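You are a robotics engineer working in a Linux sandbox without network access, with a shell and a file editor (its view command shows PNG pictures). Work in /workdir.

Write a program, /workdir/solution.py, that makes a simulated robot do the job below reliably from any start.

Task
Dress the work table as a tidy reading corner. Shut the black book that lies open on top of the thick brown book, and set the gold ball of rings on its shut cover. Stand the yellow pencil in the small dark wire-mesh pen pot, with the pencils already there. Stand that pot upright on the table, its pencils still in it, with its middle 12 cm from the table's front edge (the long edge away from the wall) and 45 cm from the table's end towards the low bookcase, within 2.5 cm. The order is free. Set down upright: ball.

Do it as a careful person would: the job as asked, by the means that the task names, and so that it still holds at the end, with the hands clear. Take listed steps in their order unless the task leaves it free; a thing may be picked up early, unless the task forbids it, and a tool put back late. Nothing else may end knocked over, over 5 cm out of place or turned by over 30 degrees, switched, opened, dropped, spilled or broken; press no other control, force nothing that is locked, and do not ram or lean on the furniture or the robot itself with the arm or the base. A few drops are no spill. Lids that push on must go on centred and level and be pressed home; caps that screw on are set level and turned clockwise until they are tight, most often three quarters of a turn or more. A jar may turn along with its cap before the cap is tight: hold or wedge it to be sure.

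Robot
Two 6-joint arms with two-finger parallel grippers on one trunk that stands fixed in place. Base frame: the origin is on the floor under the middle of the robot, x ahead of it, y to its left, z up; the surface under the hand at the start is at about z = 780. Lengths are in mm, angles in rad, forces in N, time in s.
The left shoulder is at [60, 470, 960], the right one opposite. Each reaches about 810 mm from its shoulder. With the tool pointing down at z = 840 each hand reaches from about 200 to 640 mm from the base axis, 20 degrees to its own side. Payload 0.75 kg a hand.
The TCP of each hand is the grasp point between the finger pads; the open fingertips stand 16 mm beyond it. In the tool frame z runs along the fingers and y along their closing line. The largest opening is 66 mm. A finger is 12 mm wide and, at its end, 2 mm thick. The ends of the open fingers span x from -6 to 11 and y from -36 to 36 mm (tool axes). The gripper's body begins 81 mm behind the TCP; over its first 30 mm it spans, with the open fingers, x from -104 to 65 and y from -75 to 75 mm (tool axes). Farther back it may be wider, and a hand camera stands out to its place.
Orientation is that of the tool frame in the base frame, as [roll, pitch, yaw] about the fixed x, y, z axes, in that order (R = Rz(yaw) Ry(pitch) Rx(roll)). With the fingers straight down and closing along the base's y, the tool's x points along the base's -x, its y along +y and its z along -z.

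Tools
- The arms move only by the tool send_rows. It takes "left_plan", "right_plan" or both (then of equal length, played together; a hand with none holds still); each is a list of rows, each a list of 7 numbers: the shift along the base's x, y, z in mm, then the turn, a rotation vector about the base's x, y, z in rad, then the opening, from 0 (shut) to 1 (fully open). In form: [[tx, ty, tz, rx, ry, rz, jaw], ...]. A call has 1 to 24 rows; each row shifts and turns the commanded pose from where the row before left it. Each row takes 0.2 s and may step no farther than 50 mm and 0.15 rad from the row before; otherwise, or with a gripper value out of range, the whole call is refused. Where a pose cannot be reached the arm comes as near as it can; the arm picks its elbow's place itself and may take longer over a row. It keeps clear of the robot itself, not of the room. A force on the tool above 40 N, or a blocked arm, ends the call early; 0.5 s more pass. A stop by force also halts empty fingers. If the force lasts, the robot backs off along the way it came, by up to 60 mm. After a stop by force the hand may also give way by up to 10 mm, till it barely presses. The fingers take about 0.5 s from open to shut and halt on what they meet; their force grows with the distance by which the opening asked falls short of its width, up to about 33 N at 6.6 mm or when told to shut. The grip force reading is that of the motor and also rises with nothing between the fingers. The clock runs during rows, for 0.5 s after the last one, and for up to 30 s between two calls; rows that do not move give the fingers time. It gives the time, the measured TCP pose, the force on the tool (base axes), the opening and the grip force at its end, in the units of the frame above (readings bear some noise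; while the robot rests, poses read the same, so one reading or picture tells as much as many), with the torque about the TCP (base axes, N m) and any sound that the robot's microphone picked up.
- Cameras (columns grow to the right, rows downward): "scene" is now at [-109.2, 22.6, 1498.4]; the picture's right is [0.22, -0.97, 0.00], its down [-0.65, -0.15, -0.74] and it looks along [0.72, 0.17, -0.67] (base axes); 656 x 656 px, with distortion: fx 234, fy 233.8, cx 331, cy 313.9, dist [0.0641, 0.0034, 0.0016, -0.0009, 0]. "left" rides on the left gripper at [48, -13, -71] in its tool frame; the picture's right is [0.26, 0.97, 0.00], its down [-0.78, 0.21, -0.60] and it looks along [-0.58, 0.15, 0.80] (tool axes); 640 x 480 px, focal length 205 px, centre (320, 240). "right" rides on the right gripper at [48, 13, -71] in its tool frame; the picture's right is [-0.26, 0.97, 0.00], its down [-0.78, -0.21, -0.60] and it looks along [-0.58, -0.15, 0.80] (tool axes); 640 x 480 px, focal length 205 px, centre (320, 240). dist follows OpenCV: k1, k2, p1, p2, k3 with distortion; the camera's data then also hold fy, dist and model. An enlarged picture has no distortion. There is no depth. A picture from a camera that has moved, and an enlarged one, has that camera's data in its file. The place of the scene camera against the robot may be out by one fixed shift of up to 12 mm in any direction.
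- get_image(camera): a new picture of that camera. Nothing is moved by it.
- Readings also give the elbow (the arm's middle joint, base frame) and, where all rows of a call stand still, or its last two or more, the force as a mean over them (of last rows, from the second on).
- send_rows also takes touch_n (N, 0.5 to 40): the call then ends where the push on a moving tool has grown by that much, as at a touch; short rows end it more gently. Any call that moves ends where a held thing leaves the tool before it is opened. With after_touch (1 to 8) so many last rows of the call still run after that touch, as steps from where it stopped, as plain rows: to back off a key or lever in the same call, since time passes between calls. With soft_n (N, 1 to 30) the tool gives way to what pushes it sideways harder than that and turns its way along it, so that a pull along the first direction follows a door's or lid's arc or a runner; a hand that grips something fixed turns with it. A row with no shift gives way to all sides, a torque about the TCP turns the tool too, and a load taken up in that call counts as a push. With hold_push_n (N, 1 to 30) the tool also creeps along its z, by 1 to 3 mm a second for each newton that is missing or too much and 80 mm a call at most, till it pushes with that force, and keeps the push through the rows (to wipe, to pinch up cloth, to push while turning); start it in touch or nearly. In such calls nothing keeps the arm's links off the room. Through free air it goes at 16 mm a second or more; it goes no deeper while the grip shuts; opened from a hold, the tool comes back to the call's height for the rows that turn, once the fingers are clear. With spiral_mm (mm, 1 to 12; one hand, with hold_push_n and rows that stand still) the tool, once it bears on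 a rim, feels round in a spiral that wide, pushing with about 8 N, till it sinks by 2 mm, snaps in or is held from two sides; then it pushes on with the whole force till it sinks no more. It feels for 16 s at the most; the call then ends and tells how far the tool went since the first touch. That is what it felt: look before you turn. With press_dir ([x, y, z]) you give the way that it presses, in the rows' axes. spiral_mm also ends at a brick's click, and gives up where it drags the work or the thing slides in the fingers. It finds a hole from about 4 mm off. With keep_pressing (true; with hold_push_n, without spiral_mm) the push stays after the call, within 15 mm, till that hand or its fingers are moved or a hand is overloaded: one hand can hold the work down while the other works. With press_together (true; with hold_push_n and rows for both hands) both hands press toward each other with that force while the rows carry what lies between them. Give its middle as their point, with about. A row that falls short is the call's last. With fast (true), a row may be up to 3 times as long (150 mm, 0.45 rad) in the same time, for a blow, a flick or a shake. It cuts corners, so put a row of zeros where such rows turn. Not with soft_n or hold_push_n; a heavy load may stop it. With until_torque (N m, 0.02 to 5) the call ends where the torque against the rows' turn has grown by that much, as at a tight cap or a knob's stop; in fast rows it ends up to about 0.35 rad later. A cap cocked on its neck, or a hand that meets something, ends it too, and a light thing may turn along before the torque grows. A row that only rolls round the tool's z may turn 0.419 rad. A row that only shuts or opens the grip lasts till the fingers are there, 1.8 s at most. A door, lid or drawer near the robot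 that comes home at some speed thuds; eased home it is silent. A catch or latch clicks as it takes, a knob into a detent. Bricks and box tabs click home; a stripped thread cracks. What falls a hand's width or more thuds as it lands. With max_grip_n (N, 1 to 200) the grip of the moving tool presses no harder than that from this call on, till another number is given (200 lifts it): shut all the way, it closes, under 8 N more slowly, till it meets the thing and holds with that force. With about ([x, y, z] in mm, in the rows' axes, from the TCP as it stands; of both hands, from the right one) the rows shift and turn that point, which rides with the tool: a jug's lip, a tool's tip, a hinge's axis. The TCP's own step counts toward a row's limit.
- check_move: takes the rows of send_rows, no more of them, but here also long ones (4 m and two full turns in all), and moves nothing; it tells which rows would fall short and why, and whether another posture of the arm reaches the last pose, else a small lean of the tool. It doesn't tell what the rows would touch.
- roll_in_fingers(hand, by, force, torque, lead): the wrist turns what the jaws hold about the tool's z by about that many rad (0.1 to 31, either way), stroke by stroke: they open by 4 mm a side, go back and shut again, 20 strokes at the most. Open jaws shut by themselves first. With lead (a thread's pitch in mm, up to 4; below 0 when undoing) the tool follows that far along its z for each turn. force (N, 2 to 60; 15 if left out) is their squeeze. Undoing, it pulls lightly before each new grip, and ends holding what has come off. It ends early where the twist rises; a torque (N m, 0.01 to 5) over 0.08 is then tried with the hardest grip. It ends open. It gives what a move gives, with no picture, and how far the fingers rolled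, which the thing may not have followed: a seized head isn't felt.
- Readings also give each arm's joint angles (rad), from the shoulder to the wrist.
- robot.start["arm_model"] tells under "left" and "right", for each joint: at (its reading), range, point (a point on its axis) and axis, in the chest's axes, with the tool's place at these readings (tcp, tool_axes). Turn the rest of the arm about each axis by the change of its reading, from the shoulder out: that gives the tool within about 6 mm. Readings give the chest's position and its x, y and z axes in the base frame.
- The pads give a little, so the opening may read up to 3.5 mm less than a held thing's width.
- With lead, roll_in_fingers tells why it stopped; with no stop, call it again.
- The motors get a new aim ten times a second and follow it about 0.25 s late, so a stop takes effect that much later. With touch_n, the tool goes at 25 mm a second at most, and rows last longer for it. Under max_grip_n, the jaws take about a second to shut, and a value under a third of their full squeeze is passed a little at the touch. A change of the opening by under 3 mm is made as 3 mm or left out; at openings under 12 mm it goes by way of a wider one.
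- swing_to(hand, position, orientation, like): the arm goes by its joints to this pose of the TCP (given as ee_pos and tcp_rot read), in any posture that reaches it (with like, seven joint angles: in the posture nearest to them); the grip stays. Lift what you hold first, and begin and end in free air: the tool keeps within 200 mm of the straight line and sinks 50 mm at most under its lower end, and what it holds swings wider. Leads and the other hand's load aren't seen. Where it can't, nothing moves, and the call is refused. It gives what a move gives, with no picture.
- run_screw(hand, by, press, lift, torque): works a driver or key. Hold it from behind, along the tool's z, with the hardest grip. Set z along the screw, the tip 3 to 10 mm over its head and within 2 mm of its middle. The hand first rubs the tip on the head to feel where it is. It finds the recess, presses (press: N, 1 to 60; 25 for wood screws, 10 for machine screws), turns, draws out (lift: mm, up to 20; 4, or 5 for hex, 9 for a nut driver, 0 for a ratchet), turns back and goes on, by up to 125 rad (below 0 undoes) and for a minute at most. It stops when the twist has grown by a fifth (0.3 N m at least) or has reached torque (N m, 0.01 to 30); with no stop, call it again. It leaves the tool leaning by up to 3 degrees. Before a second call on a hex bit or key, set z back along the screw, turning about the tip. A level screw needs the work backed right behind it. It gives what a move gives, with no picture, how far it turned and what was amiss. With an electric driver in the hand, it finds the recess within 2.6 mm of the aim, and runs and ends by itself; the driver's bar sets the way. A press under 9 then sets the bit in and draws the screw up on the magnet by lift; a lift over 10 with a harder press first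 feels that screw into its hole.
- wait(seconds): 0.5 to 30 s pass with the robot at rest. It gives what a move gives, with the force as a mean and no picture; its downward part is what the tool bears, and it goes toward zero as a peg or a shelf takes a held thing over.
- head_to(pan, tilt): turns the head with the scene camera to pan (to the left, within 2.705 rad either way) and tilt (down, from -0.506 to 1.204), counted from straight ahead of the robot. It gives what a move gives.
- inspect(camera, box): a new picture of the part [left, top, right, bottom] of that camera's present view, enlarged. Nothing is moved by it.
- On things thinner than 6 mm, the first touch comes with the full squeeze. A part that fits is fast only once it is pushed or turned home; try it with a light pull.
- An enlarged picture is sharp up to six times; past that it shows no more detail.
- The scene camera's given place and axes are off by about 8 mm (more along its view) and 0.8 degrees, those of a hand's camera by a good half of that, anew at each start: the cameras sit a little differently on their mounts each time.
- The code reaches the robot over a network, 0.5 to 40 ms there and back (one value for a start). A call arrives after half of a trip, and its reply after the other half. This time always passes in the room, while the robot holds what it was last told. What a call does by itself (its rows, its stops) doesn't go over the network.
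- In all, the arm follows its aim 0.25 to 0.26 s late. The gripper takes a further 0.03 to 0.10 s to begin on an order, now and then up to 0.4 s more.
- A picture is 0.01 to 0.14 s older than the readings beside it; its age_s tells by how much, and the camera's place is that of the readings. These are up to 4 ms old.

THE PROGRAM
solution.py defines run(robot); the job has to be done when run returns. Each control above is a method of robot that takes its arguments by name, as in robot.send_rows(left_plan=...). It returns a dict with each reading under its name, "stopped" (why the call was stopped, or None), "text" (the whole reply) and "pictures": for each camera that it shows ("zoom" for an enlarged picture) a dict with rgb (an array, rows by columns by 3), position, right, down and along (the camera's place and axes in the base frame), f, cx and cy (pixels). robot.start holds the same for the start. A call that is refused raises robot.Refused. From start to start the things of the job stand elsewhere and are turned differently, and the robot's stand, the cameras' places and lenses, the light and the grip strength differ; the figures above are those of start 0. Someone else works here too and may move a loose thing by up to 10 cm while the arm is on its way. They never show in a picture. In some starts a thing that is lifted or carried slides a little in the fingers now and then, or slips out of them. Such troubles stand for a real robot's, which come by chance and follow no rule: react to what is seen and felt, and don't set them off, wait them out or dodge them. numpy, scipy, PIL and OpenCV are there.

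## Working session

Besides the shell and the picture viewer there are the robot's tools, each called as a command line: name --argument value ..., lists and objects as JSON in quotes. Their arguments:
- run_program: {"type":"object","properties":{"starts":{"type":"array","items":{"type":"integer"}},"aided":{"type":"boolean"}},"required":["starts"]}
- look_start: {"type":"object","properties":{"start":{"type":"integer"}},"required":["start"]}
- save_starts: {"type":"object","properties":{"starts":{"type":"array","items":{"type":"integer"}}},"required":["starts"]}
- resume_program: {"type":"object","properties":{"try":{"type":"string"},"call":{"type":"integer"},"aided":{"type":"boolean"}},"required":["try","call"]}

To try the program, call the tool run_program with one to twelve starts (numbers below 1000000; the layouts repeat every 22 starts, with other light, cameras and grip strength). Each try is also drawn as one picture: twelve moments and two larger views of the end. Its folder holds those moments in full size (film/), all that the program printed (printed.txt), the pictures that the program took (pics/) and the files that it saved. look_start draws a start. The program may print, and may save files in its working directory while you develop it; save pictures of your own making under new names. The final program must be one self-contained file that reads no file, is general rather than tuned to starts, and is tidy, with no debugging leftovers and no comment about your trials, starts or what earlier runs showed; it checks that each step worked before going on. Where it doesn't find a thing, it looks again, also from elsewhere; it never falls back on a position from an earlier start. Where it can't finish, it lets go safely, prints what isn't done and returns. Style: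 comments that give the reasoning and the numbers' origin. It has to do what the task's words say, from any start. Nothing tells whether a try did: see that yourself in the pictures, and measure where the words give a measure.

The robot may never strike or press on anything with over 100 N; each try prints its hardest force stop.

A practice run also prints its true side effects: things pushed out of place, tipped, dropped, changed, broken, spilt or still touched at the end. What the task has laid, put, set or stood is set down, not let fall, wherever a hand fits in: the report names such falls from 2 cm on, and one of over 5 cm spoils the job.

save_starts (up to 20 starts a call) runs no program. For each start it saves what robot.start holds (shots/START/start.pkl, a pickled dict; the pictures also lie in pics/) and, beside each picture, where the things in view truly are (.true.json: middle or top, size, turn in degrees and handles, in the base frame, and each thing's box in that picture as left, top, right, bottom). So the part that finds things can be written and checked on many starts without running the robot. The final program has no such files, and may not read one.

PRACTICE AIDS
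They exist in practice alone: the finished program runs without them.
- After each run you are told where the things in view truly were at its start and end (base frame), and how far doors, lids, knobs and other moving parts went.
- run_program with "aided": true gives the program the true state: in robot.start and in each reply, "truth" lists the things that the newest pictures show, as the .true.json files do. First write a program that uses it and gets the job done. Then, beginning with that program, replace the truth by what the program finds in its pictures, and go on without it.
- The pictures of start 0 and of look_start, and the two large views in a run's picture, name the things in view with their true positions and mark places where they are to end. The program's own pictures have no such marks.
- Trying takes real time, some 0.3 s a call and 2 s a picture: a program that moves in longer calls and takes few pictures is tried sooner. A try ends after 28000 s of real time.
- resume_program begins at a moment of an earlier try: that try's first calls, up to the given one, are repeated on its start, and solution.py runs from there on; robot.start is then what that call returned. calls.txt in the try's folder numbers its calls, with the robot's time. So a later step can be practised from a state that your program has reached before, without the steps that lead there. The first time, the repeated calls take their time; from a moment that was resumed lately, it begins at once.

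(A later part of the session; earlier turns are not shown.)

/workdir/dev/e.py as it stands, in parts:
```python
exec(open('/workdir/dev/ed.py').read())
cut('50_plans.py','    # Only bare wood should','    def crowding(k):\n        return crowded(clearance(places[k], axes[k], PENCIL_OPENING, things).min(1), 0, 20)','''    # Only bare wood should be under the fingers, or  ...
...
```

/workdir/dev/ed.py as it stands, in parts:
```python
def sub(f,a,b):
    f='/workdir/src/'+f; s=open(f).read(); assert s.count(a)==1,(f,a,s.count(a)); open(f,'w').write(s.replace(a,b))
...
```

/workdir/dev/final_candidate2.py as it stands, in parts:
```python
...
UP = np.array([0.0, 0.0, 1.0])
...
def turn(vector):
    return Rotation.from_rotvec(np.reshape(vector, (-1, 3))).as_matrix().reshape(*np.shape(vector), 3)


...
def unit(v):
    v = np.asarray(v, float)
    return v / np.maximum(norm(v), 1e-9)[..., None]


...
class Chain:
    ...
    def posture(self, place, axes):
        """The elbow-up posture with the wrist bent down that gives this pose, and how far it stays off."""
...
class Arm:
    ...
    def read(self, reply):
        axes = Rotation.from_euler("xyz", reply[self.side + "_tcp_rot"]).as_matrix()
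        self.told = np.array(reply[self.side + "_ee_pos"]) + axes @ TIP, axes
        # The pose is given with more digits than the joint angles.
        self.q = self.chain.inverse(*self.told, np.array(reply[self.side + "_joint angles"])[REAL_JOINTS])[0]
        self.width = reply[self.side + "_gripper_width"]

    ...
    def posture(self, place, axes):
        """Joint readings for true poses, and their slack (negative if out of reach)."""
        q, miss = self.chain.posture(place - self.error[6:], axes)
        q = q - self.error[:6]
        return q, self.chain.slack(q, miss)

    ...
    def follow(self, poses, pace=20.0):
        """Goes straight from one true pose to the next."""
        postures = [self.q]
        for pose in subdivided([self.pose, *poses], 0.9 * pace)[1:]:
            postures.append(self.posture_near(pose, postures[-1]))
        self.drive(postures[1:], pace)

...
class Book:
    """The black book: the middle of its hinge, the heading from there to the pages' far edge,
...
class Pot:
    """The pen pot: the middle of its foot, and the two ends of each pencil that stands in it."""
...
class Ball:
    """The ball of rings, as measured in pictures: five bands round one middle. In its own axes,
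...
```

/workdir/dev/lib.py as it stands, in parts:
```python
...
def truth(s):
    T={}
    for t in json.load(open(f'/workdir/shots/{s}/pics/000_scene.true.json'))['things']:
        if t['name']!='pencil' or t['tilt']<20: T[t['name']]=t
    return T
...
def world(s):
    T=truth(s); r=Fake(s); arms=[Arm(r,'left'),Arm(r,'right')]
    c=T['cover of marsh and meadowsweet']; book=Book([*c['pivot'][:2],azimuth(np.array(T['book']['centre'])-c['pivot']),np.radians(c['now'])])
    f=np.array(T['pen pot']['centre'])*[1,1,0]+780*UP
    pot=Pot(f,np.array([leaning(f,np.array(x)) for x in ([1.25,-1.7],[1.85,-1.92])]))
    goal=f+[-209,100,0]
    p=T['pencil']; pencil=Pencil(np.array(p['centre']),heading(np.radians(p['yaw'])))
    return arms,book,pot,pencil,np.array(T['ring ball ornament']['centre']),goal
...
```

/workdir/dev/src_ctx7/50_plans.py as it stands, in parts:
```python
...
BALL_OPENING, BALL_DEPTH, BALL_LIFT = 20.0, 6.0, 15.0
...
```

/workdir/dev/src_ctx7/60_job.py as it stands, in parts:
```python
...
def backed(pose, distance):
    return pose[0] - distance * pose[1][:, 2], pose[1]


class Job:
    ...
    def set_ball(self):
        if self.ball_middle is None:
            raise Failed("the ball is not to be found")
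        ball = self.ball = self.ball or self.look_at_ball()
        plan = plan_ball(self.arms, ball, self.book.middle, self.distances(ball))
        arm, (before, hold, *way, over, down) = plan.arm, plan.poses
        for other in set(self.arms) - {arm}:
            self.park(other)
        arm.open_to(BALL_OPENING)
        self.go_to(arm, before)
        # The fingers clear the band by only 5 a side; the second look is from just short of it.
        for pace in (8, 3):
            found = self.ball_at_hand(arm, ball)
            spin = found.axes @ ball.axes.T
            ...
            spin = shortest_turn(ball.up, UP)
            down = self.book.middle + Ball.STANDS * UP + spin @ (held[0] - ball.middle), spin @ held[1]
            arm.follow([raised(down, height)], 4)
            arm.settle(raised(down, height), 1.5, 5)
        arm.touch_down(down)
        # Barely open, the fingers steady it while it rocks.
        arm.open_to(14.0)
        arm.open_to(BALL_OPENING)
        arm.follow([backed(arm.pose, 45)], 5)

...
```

View /workdir/pics/a.png

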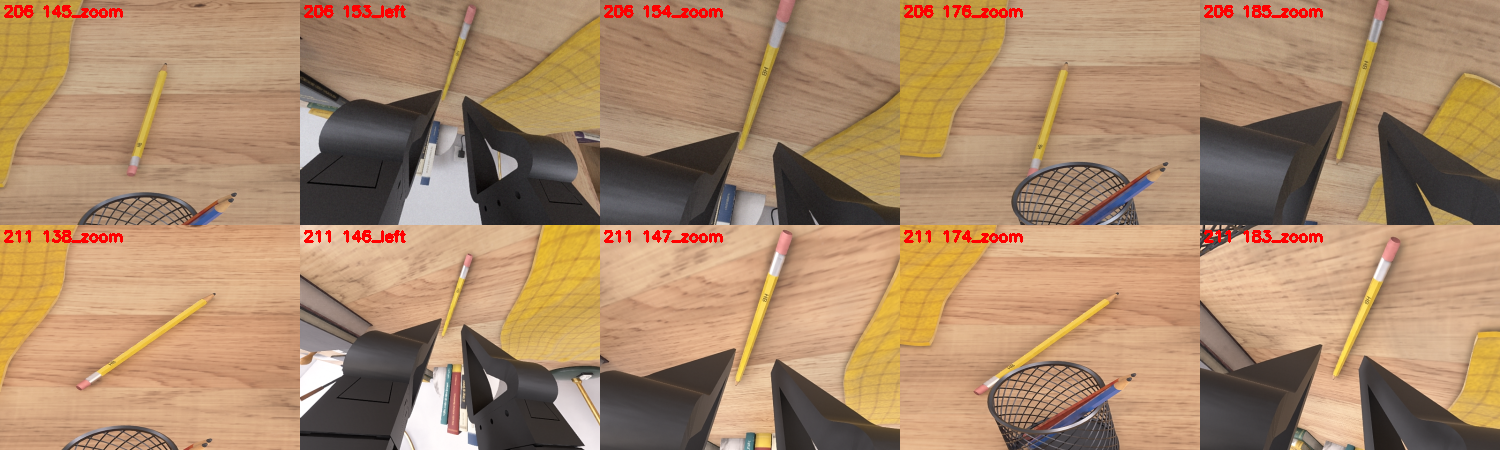

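View /workdir/pics/b.png

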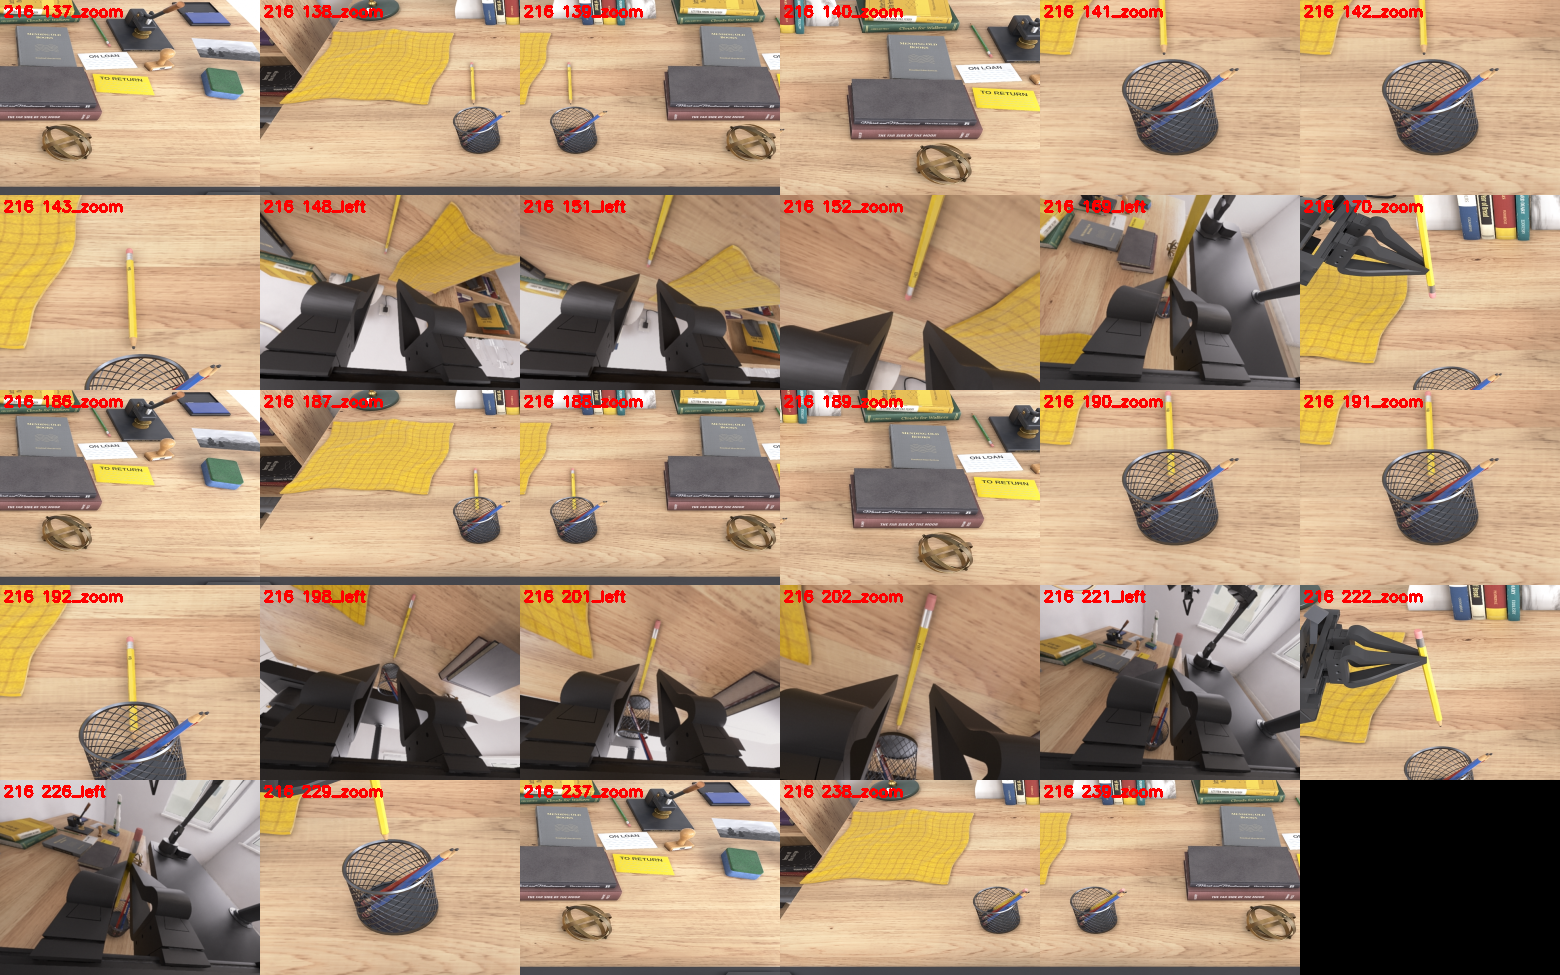

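View /workdir/pics/c.png

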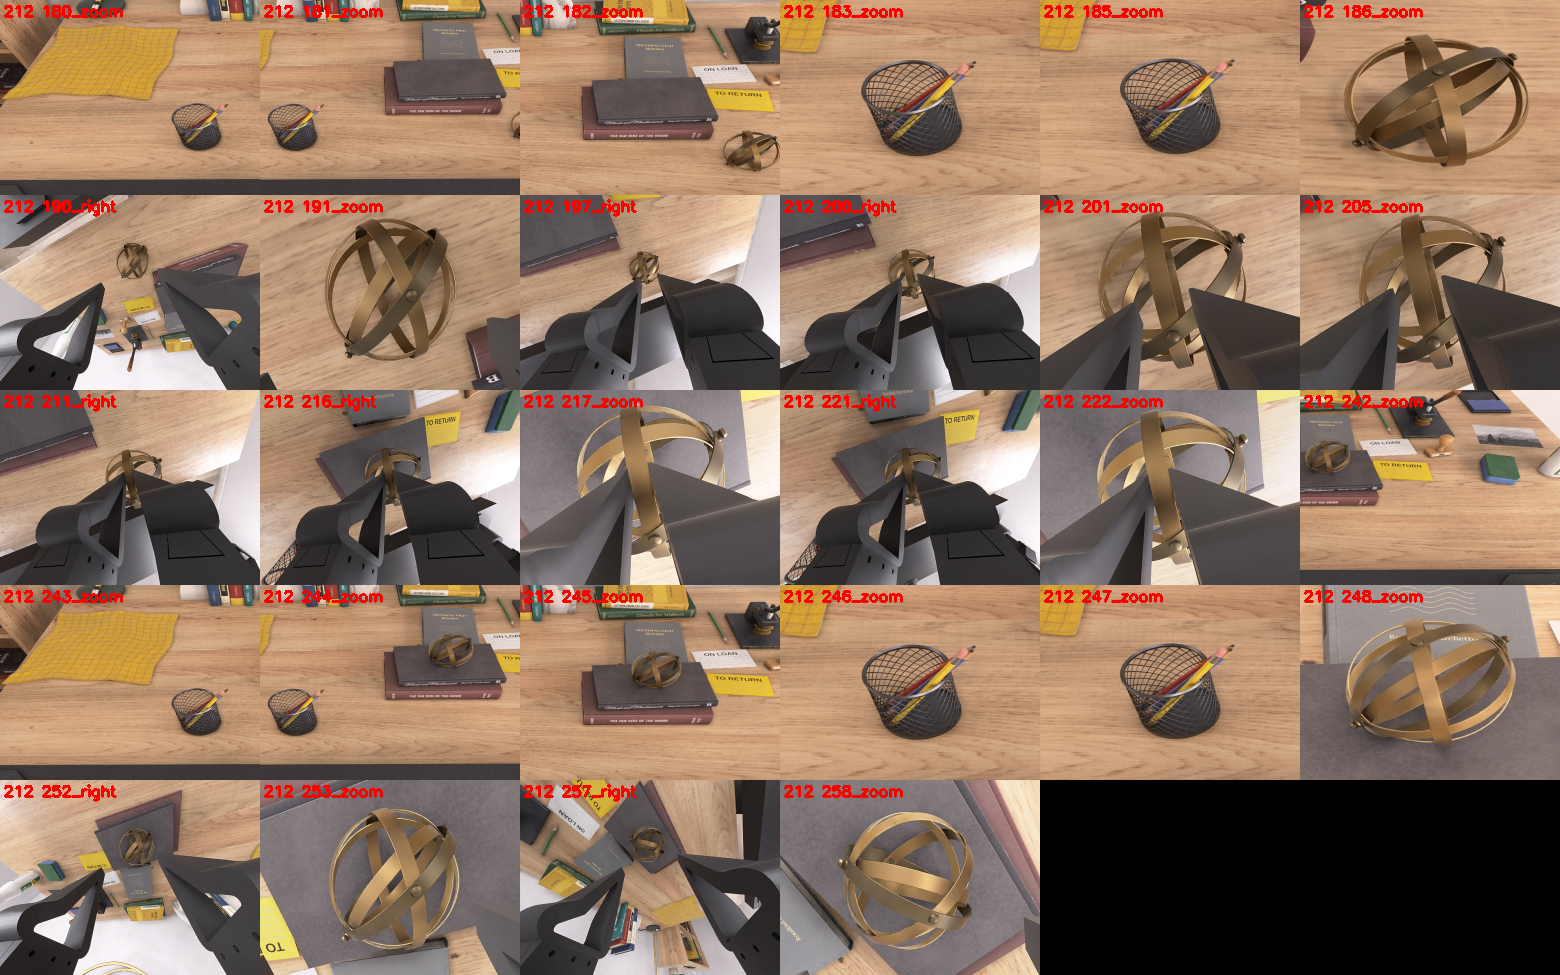

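View /workdir/pics/d.png

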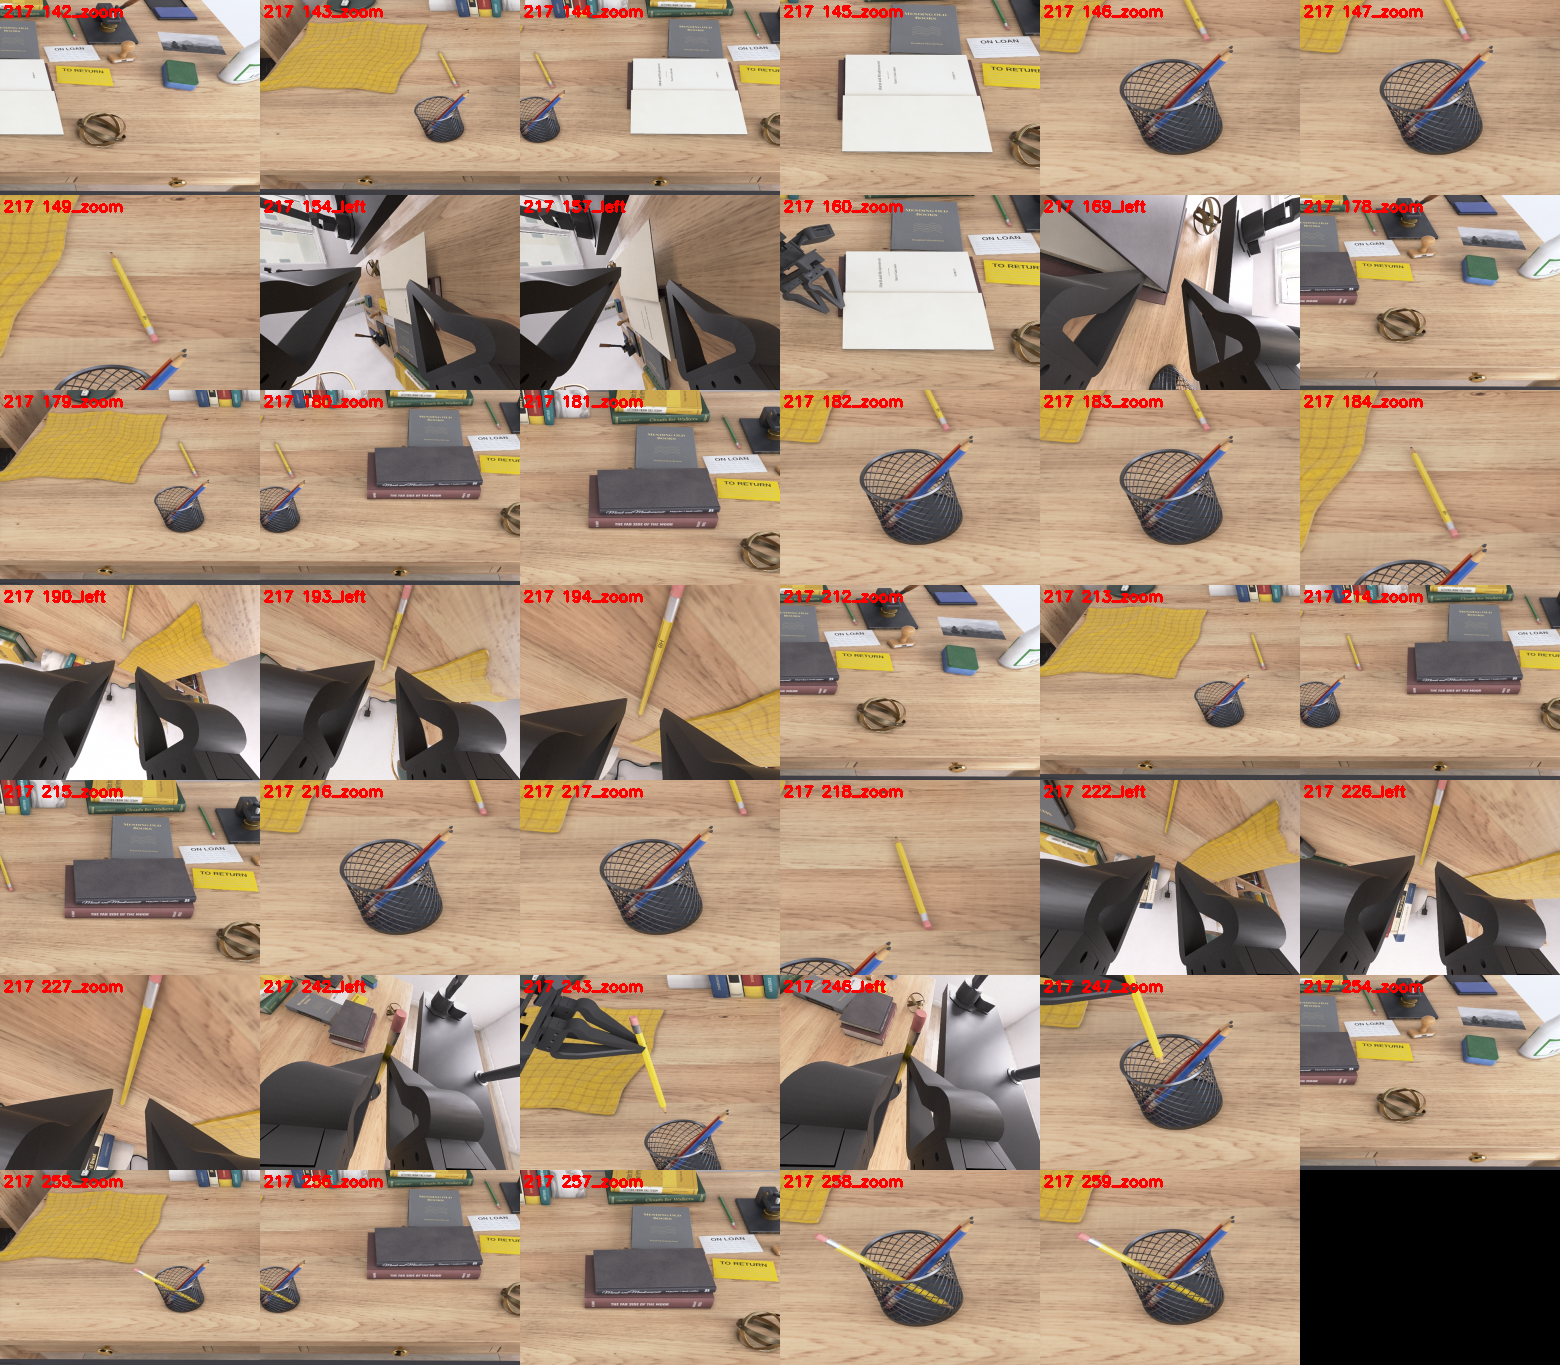

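```bash
cd /workdir && cat src/50_plans.py
```

```text
# ---------------------------------------------------------------- choosing how to take hold

def finger_points(opening, backs):
    """Points on each of the tapering fingers, in the tip's axes, at these distances from their ends."""
    side, back, across, thick = lattice([-1, 1], backs, [0, 0.5, 1], [0, 1]).T
    return np.column_stack([across * (10 + 0.365 * back) - 5 - 0.145 * back,
                            side * (opening / 2 + thick * (1.4 + 0.38 * back)), -back]).reshape(2, -1, 3)


def hand_points(opening):
    """Points on the hand in the tip's axes: the fingers, then the body with the bracket on its
    -x side, the camera on its +x side, and the wrist."""
    return np.concatenate([*finger_points(opening, [0, 4, 8, 14, 22, 32, 45, 60, 80]),
                           lattice([-35, 0, 35], np.linspace(-75, 75, 7), [-97, -124, -150]),
                           lattice([-60, -82, -104], [-24, 0, 24], [-97, -135]),
                           lattice([45, 68], [-35, 0, 35], [-75, -100]),
                           *[ring(38, 8)[0] - back * UP for back in (180, 215, 250)]])


def clearance(places, axes, opening, distances):
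    """How clear of things the hand is at each pose. Its place is known best at the fingers'
    ends, so each point has to keep away by a further tenth of its distance from there."""
    points = hand_points(opening)
    world = places[..., None, :] + points @ np.swapaxes(axes, -1, -2)
    return (np.min([distance(world) for distance in distances], axis=0) + 0.1 * points[:, 2]).min(-1)


def above_table(points):
    return points[..., 2] - TABLE_Z


def off_robot(points):
    """The distance from where the arms won't go: within 30 of the deck that they stand on, which
    ends at x = 178 and z = 800, and within 100 of their own upright axes."""
    deck = box_distance(points, 0, np.eye(3), [-500, -700, 0], [178, 700, 800]) - 30
    return np.minimum(deck, np.hypot(points[..., 0] - 60, abs(points[..., 1]) - 470) - 100)


class Plan:
    """An arm and the poses that it is to go through, with the numbers that they came from."""

    def __init__(self, cost, arm, places, axes, x):
        self.cost, self.arm, self.poses, self.x = cost, arm, list(zip(places, axes)), x


def choose(arms, tried, places, axes, costs, crowding, what):
    """The best of the paths (path, pose) that an arm can follow. To its own cost each adds that of
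    crowding(indices), which is dearer to work out, of an awkward posture and of having failed."""
    best = None
    order = np.argsort(costs)
    for batch in np.array_split(order, len(order) // 150 + 1):
        if best and best.cost < costs[batch[0]]:
            break
        total = costs[batch] + crowding(batch)
        for arm in arms:
            near = (norm(places[batch] - 216 * axes[batch][..., 2] - arm.chain.shoulder) < 610).all(1)
            near &= total < (best.cost if best else np.inf)
            k = batch[near]
            if not len(k):
                continue
            q, slack = arm.posture(places[k], axes[k])
            slack = np.where(abs(np.diff(q, axis=1)).max((1, 2)) < 2.0, slack.min(1), -1)
            value = np.where(slack > 0.08, total[near] + 3 * np.maximum(0.45 - slack, 0), np.inf)
            for place, frame in arm.approaches:
                value += (norm(places[k, 0] - place) < 30) & (norm(turn_vector(axes[k, 0] @ frame.T)) < 0.3)
            if value.min() < (best.cost if best else np.inf):
                index = k[value.argmin()]
                best = Plan(value.min(), arm, places[index], axes[index], tried[index])
    if best is None:
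        raise Failed(f"no arm has a clear way to {what}")
    return best


def crowded(gap, least, ample):
    """The cost of a gap: none when it is ample, and no way through under the least."""
    return np.where(gap < least, np.inf, 3 * np.clip((ample - gap) / (ample - least), 0, 1) ** 2)


FORK_ENTRY, FORK_OPENING, FORK_DEPTH = 52.0, 40.0, 24.0


def fork_poses(book, x, angles):
    """Poses of the hand as a fork over a side edge of the cover: it slopes down along the hinge
    and rolls with the cover. x: the edge (-1 or 1), which way up the hand is (-1 or 1), the
    distance from the hinge, the slope, and how much the hand is skewed at the start and the end."""
    edge, flip, radius, slope, first, last = x.T[:, :, None, None]
    skew = last + (first - last) * angles[..., None] / book.angle
    along = (-edge * book.side * np.cos(skew) + book.out * np.sin(skew)) * np.cos(slope) - UP * np.sin(slope)
    normal = book.radial(angles - np.pi / 2)
    axes = tool_frame(along, flip * normal)
    # The cover runs askew between the fingers, with equal play to both.
    sine = (along * normal).sum(-1, keepdims=True)
    aside = flip * axes[..., 1] * sine / np.sqrt(1 - sine ** 2) / 2
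    rim = book.hinge + radius * book.radial(angles) + edge * book.side * Book.LENGTH / 2 + normal * Book.BOARD / 2
    return rim + FORK_DEPTH * (along - aside), axes


def plan_cover(arms, book, things):
    """The fork's way in (two poses), round (ten) and out (two)."""
    skews = np.linspace(-0.6, 0.6, 7)
    tried = lattice([-1, 1], [-1, 1], [50, 65, 80, 95], [0.5, 0.65, 0.8], skews, skews)
    radius, slope = tried[:, 2], tried[:, 3]
    # At the end the lower finger is 5 above the page; it draws out level and lets the cover down.
    lowest = FORK_DEPTH / 2 * np.sin(slope) + (FORK_OPENING / 2 + 1.4) * np.cos(slope) + 1.2
    end = np.arcsin((Book.PAGE[2] + 5 + lowest - Book.TOP) / radius)
    shares = np.array([1, 1, *np.linspace(1, 0, 10), 0, 0])
    places, axes = fork_poses(book, tried, end[:, None] + np.outer(book.angle - end, shares))
    places[:, :2] -= axes[:, :2, :, 2] * [[80], [45]]
    places[:, -2:] -= 30 * unit(axes[:, -2:, :, 2] * [1, 1, 0])
    places[:, -1] -= 45 * axes[:, -1, :, 2]
    # With the camera uppermost half way round, the hand sees the table throughout.
    costs = (1.0 * (axes[:, 7, 2, 0] < 0) + abs(radius - 80) / 30 + 3 * (slope - 0.5)
             + 1.5 * abs(tried[:, 4:]).sum(1))

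    def crowding(k):
        return (crowded(clearance(places[k], axes[k], FORK_ENTRY, [above_table] + things).min(1), 0, 20)
                + crowded(clearance(places[k, :6], axes[k, :6], FORK_ENTRY, [book.stack_distance]).min(1), 0, 10))

    return choose(arms, tried, places, axes, costs, crowding, "the cover")


POT_OPENING, POT_DEPTH, POT_LIFT = 30.0, 24.0, 17.0


def plan_pot(arms, pot, goal, things):
    """The pot is wider than the hand opens, so its wall is pinched. The poses: above the hold,
    at it, lifted, over the goal, down, and above that."""
    tried = lattice(np.arange(0, 2 * np.pi, np.pi / 12), np.linspace(-0.6, 0.6, 7), [-1, 1], [-0.5, 0, 0.5])
    bearing, lean, flip, twist = tried.T[:, :, None]
    out, tangent = heading(bearing[:, 0]), heading(bearing[:, 0] + np.pi / 2)
    held = tool_frame(tangent * np.sin(lean) - UP * np.cos(lean), flip * out)
    # Leaning fingers cross the wall aslant; the middle of that stretch is square to the wall.
    hold = out * Pot.RADIUS + tangent * POT_DEPTH / 2 * np.tan(lean) + (Pot.HEIGHT - POT_DEPTH) * UP
    spin = yaw(twist[:, 0])
    places = np.stack([pot.foot + hold] * 3 + [goal + spun(spin, hold)] * 3, 1)
    places += np.outer([65, 0, POT_LIFT, POT_LIFT, 0, 65], UP)
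    axes = np.stack([held] * 3 + [spin @ held] * 3, 1)
    costs = (3 * lean ** 2 + abs(twist))[:, 0]

    def crowding(k):
        return (crowded(clearance(places[k, :2], axes[k, :2], POT_OPENING, [pot.pencil_distance]).min(1), 0, 15)
                + crowded(clearance(places[k], axes[k], POT_OPENING, things).min(1), 0, 20))

    return choose(arms, tried, places, axes, costs, crowding, "the pot")


PENCIL_OPENING, PENCIL_NARROW = 24.0, 13.0


def plan_pencil(arm, pencil, table, things):
    """The pencil is taken near the end that is to be its top, by a hand that leans towards that
    end: standing it up then leaves the hand sloping down, with its camera on top. The poses: above
    the hold, on the table with the fingers wide and narrow, tipped, and drawn clear of the cloth.
    x begins with the way (-1 or 1) of the end that is to go down."""
    tried = lattice([-1, 1], [108, 118, 128, 138], np.arange(0.15, 0.86, 0.1), np.linspace(-0.45, 0.45, 7))
    way, length, lean, roll = tried.T[:, :, None]
    down = way * pencil.direction
    aside = np.cross(UP, down)
    axes = turn(roll * down) @ tool_frame(down * np.sin(lean) - UP * np.cos(lean), aside)
    grip = pencil.middle - down * (length - Pencil.HALF)

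    def covered(middles):
        """How much of the table round these points of the pencil is not bare wood."""
        along, across = lattice([-10, 0, 10], [-17, -12, 12, 17]).T[:, :, None]
        points = middles[:, None] + along * down[:, None] + across * aside[:, None]
        return 1 - sample(table.wood, map_pixels(points)).mean(1, keepdims=True)

    # The fingers' lower corners rest on the table, so that the pads reach under the pencil's middle.
    level = grip * [1, 1, 0] + 2 * down + UP * (TABLE_Z + 5 * np.sin(lean))
    wide, narrow = [level + UP * (opening / 2 + 1.4) * abs(np.sin(roll))
                    for opening in (PENCIL_OPENING, PENCIL_NARROW)]
    # An end that lies on the cloth may be snagged in it, and would lift it. That end is tipped
    # 8 down and drawn out lengthwise, so that the table wipes the cloth off.
    snag = 1.0 * (covered(pencil.middle - 75 * down) > 0.3) - (covered(pencil.middle + 75 * down) > 0.3)
    tipped = turn(aside * 8 * abs(snag) / (length - (1 + snag) * Pencil.HALF)) @ axes
    places = np.stack([wide + 60 * UP, wide, narrow, narrow, narrow + 45 * snag * down], 1)
    axes = np.stack([axes] * 3 + [tipped] * 2, 1)
    # Only bare wood should be under the fingers, or they would take the cloth along. The pinch
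    # can press a snagged end down only from near by. Point up is how the other pencils stand.
    costs = (6 * covered(grip) + 2 * (snag < 0) + 0.5 * (way > 0) + abs(length - 128) / 20
             + 3 * abs(lean - 0.55) + 3 * abs(roll) + 20 * roll ** 2)

    def crowding(k):
        return crowded(clearance(places[k], axes[k], PENCIL_OPENING, things).min(1), 0, 20)

    return choose([arm], tried, places, axes, costs[:, 0], crowding, "the pencil")


def plan_standing(arm, pencil, pot, things):
    """How the arm stands the pencil that it holds, lower end first, on the freest spot of the
    pot's floor. The poses: with that end over the rim, just over the floor, and the hand drawn back."""
    spots = pot.foot + lattice(np.arange(-30, 31, 2), np.arange(-30, 31, 2), [0])
    shadows = Pot(pot.foot, pot.pencils * [1, 1, 0] + TABLE_Z * UP)
    spot = spots[np.minimum(Pot.RADIUS - 2 - norm(spots - pot.foot), shadows.pencil_distance(spots)).argmax()]
    place, held = arm.pose
    tried = lattice(np.arange(-np.pi, np.pi, np.pi / 12), [4, 10, 16])
    spin = yaw(tried[:, 0]) @ shortest_turn(pencil.direction, -UP)
    places = spot + np.outer(Pot.FLOOR + tried[:, 1], UP) + spin @ (place - pencil.ends[1])
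    axes = np.stack([spin @ held] * 3, 1)
    places = np.stack([places + (Pot.HEIGHT + 15) * UP, places, places - 50 * axes[:, 0, :, 2]], 1)
    # Side on to the head, the pencil shows how it has slid in the fingers.
    costs = tried[:, 1] / 6 + 1.5 * (1 - abs(axes[:, 0, 0, 1])) + norm(turn_vector(spin)) / 4

    def crowding(k):
        return crowded(clearance(places[k], axes[k], PENCIL_OPENING, things + [pot.distance]).min(1), 0, 15)

    return choose([arm], tried, places, axes, costs, crowding, "the pot's mouth")


BALL_OPENING, BALL_DEPTH, BALL_LIFT = 20.0, 6.0, 15.0


def ball_holds(ball):
    """Pinches across the band of one of the two fixed rings, in the ball's axes: their numbers,
    places, axes and costs. The other rings leave the fingers room only away from the pins."""
    tried = lattice([0, 1], np.arange(0, 2 * np.pi, np.pi / 24), np.linspace(-0.8, 0.8, 9), [-1, 1])
    own = Ball(np.zeros(3), np.eye(3), ball.swivels)
    which, lean = tried[:, 0].astype(int), tried[:, 2:3]
    frames = frames_round(own.normals[which])
    out, normal = spun(np.swapaxes(frames, 1, 2), heading(tried[:, 1])), frames[:, 2]
    axes = tool_frame(np.cross(normal, out) * np.sin(lean) - out * np.cos(lean), tried[:, 3:] * normal)
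    places = out * Ball.RADII[which, None] + BALL_DEPTH * axes[:, :, 2]
    fingers = np.concatenate([*finger_points(BALL_OPENING, [0, 3, 6, 10, 15, 22]), *finger_points(Ball.BAND, [0, 3])])
    points = places[:, None] + fingers @ np.swapaxes(axes, 1, 2)
    gaps = np.where(which, own.gap(points, 1).min(1), own.gap(points, 0).min(1))
    # Held at its own top, the ball hangs upright without twisting the pinch.
    costs = crowded(gaps, 0.5, 6) + 3 * np.arccos(np.clip(out @ Ball.UPRIGHT, -1, 1)) + 1.5 * abs(lean[:, 0])
    keep = np.isfinite(costs)
    return tried[keep], places[keep], axes[keep], costs[keep]


def plan_ball(arms, ball, spot, things):
    """A hold from which the hand can stand the ball upright on a spot. The poses: before the hold,
    at it, lifted as high as the spot asks, turning (three), over the spot and on it."""
    holds, own_places, own_axes, costs = ball_holds(ball)
    offsets, axes = own_places @ ball.axes.T, ball.axes @ own_axes
    things = things + [above_table, off_robot]
    for back in (0, 35):
        gaps = clearance(ball.middle + offsets - back * axes[:, :, 2], axes, BALL_OPENING, things)
        costs = costs + crowded(gaps, 0, 15) / 2
    tried = lattice(np.flatnonzero(np.isfinite(costs)), np.linspace(-1.6, 1.6, 9))
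    if not len(tried):
        raise Failed("the ball lies so that no ring can be pinched")
    k = tried[:, 0].astype(int)
    standing = spot + Ball.STANDS * UP
    lifted = np.append(ball.middle[:2], max(standing[2], ball.middle[2]) + BALL_LIFT)
    middles = np.array([ball.middle] * 2 + [lifted] * 4 + [standing + BALL_LIFT * UP, standing])
    whole = turn_vector(yaw(tried[:, 1]) @ shortest_turn(ball.up, UP))
    spins = turn(whole[:, None] * np.array([0, 0, 0, 1 / 3, 2 / 3, 1, 1, 1])[:, None])
    places, axes = middles + spun(spins, offsets[k, None]), spins @ axes[k, None]
    places[:, 0] -= 35 * axes[:, 0, :, 2]

    def crowding(k):
        return crowded(clearance(places[k, 3:], axes[k, 3:], BALL_OPENING, things).min(1), 0, 15)

    return choose(arms, np.column_stack([holds[k], tried[:, 1]]), places, axes, costs[k] + norm(whole), crowding,
                  "the ball")
```

```bash
cd /workdir && grep -l plan_ball dev/*.py; cat dev/balltruth.py | head -40; ls shots | tr '\n' ' '; for f in $(grep -l plan_ball dev/q*.py dev/p*.py dev/t?.py); do echo "== $f"; cat $f; done | head -70
```

```text
dev/drop.py
dev/final_candidate.py
dev/final_candidate2.py
dev/full.py
dev/solution_023.py
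dev/spy.py
dev/t3.py
exec(open('/workdir/dev/lib.py').read())
import io,contextlib
out={}
for s in have():
    D=data(s); T=D['truth']
    with contextlib.redirect_stdout(io.StringIO()): bk,k=fit_open_book(D['book'],guess_open_book(D['sweep']),.03)
    V=[D['ball'],D['hball'][0][1],D['hball'][1][1]]
    for v in V: v.place=MAP_PIVOT+k*(v.place-MAP_PIVOT)
    cv=T['cover of marsh and meadowsweet']; ya=(bk.x[2]-np.radians(0 if s!=3 else 178)+np.pi)%(2*np.pi)-np.pi
    m=yaw(ya)@(np.array(T['ring ball ornament']['centre'])-cv['pivot'])+bk.hinge
    a=yaw(ya)@unit(T['outer swivel ring']['axis']); n0=unit(np.cross(UP,a)); tilt=T['ring ball ornament']['tilt']
    sw=np.array([T[n+' swivel ring']['now'] for n in('outer','middle','inner')]); fits=[]
    for phi in np.radians(np.arange(0,360,2.)) if tilt>50 else (0,np.pi):
        n=turn(a*phi)@n0; b=Ball(m,np.column_stack([a,n,np.cross(a,n)]),np.radians(np.array([84,-62,24])+sw))
        if abs(np.degrees(b.tilt)-tilt)<(1.2 if tilt>50 else 5): fits.append(fit_ball(V,b,np.zeros((3,3)),reaches=(4,2.5,1.5,1)))
    b,sh=max(fits,key=lambda f:f[1]); print(s,[round(float(f[1]),2) for f in fits],b.middle,b.middle-m,np.degrees(b.tilt).round(1),np.degrees(b.swivels)-[84,-62,24]-sw)
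    out[s]=([dict(v.__dict__,VIEW=1) for v in V],(b.middle,b.axes,b.swivels))
pickle.dump(out,open('dev/balls.pkl','wb'))
0 1 10 11 12 13 14 15 16 17 18 19 2 20 21 3 4 5 6 7 8 9 == dev/t3.py
np.set_printoptions(precision=2)
for _n in ('plan_pot','plan_cover','plan_pencil','plan_standing','plan_ball'):
    def _w(*a,_f=globals()[_n],_n=_n,**k):
        p=_f(*a,**k); print(_n,p.arm.side,p.x,'%.1f'%p.cost); return p
    globals()[_n]=_w
def go(robot):
    j=Job(robot); j.calibrate(); j.survey(); print('goal',j.goal,'pot',j.pot.foot,'book',j.book.x,'ball',j.ball_middle,len(robot.L))
    j.move_pot(); j.survey(); print('pot',j.pot.foot,len(robot.L))
    j.shut_book(); robot.note('book',plain([j.book.x,j.head.zoom(j.book.hinge,210)])); print(len(robot.L))
    j.book=Book([*j.book.x[:3],0]); j.survey()
    print('in pot',pencil_in_pot(j.head.zoom(j.pot.foot+70*UP,120),j.pot))
    try: j.stand_pencil()
    except Failed as e: print('FAILED',e); j.arms[0].open_to(30); j.leave(j.arms[0])
    j.survey(); print('in pot',pencil_in_pot(j.head.zoom(j.pot.foot+70*UP,120),j.pot),len(robot.L))
    j.set_ball(); j.head.zoom(j.book.middle,150)
```

```bash
cd /workdir && python - <<'E'
exec(open('/workdir/dev/ed.py').read())
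sub('50_plans.py','''turning (three), over the spot and on it."""''','''turning (three), over the spot, on it, and drawn back."""''')
sub('50_plans.py','''[standing + BALL_LIFT * UP, standing])''','''[standing + BALL_LIFT * UP, standing, standing])''')
sub('50_plans.py','''[0, 0, 0, 1 / 3, 2 / 3, 1, 1, 1]''','''[0, 0, 0, 1 / 3, 2 / 3, 1, 1, 1, 1]''')
sub('50_plans.py','''    places[:, 0] -= 35 * axes[:, 0, :, 2]
''','''    places[:, [0, -1]] -= BALL_BACK * axes[..., 2][:, [0, -1]]
''')
sub('50_plans.py','''    for back in (0, 35):''','''    for back in (0, BALL_BACK):''')
sub('50_plans.py','''BALL_OPENING, BALL_DEPTH, BALL_LIFT = 20.0, 6.0, 15.0''','''BALL_OPENING, BALL_DEPTH, BALL_LIFT, BALL_BACK = 20.0, 6.0, 15.0, 35.0''')
sub('60_job.py','''(before, hold, *way, over, down) = plan.arm''','''(before, hold, *way, over, down, _) = plan.arm''')
sub('60_job.py','''arm.follow([backed(arm.pose, 45)], 5)''','''arm.follow([backed(arm.pose, BALL_BACK)], 5)''')
E
cat > dev/r10.py <<'E'
exec(open('/workdir/dev/lib.py').read())
new=plan_ball
s=open('/workdir/dev/src_ctx7/50_plans.py').read(); exec(s[s.index('def plan_ball'):].replace('def plan_ball','def old'))
for n in map(int,sys.argv[1:]):
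    T=truth(n); arms,book,pot,pencil,m,goal=world(n)
    shut=Book([*book.x[:3],0]); pot=Pot(goal,pot.pencils+goal-pot.foot)
    a=unit(T['outer swivel ring']['axis']); n0=unit(np.cross(UP,a)); tilt=T['ring ball ornament']['tilt']
    sw=np.array([T[k+' swivel ring']['now'] for k in('outer','middle','inner')]); balls=[]
    for phi in np.radians(np.arange(0,360,2.)) if tilt>20 else (0,np.pi):
        nn=turn(a*phi)@n0; b=Ball(m,np.column_stack([a,nn,np.cross(a,nn)]),np.radians(np.array([84,-62,24])+sw))
        balls.append((abs(np.degrees(b.tilt)-tilt),b))
    balls.sort(key=lambda x:x[0]); out=[]
    for _,b in balls[:2 if tilt>20 else 1]:
        for f in (old,new):
            try:
                p=f(arms,b,shut.middle,[shut.distance,pot.distance]); d=p.poses[7]
                out.append(f'{p.arm.side[0]} {p.cost:.2f} slack {float(p.arm.posture(*backed(d,35))[1]):.2f}')
            except Failed as e: out.append('none')
    print(n,round(tilt),' | '.join(out),flush=True)
E
(python dev/r10.py $(seq 0 10) > /tmp/a.txt 2>&1 & python dev/r10.py $(seq 11 21) > /tmp/b.txt 2>&1; wait); cat /tmp/a.txt /tmp/b.txt
```

```text
0 0 r 1.65 slack 0.68 | r 1.65 slack 0.68
1 0 r 2.69 slack 0.48 | r 2.69 slack 0.48
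2 69 r 4.41 slack 0.84 | r 4.41 slack 0.84 | r 5.13 slack 0.49 | r 5.13 slack 0.49
3 0 r 2.71 slack 0.61 | r 2.71 slack 0.61
4 1 r 2.11 slack 0.86 | r 2.11 slack 0.86
5 17 r 2.22 slack 0.83 | r 2.22 slack 0.83
6 0 r 1.81 slack 0.74 | r 1.81 slack 0.74
7 0 r 1.81 slack 0.34 | r 2.09 slack 0.39
8 0 r 1.51 slack 0.47 | r 1.51 slack 0.47
9 9 r 2.32 slack 0.68 | r 2.32 slack 0.68
10 0 r 2.70 slack 0.32 | r 2.71 slack 0.63
11 0 r 1.51 slack 0.86 | r 1.51 slack 0.86
12 38 r 2.54 slack 0.34 | r 2.86 slack 0.34 | r 2.54 slack 0.35 | r 2.84 slack 0.35
13 0 r 2.55 slack 0.45 | r 2.55 slack 0.45
14 0 r 3.05 slack 0.55 | r 3.05 slack 0.55
15 0 r 1.58 slack 0.33 | r 1.81 slack 0.61
16 0 r 2.87 slack 0.50 | r 2.87 slack 0.50
17 0 r 2.95 slack 0.49 | r 2.95 slack 0.49
18 0 r 1.51 slack 0.78 | r 1.51 slack 0.78
19 78 r 6.86 slack 0.20 | r 6.86 slack 0.20 | r 3.76 slack 0.37 | r 3.78 slack 0.37
20 0 r 2.55 slack 0.54 | r 2.55 slack 0.54
21 1 r 1.62 slack 0.33 | r 1.84 slack 0.61
```

```bash
cd /workdir && ./mk && cp solution.py dev/final_candidate3.py && awk 'length>120' solution.py | wc -l
```

```text
ok 2056 lines
0
```

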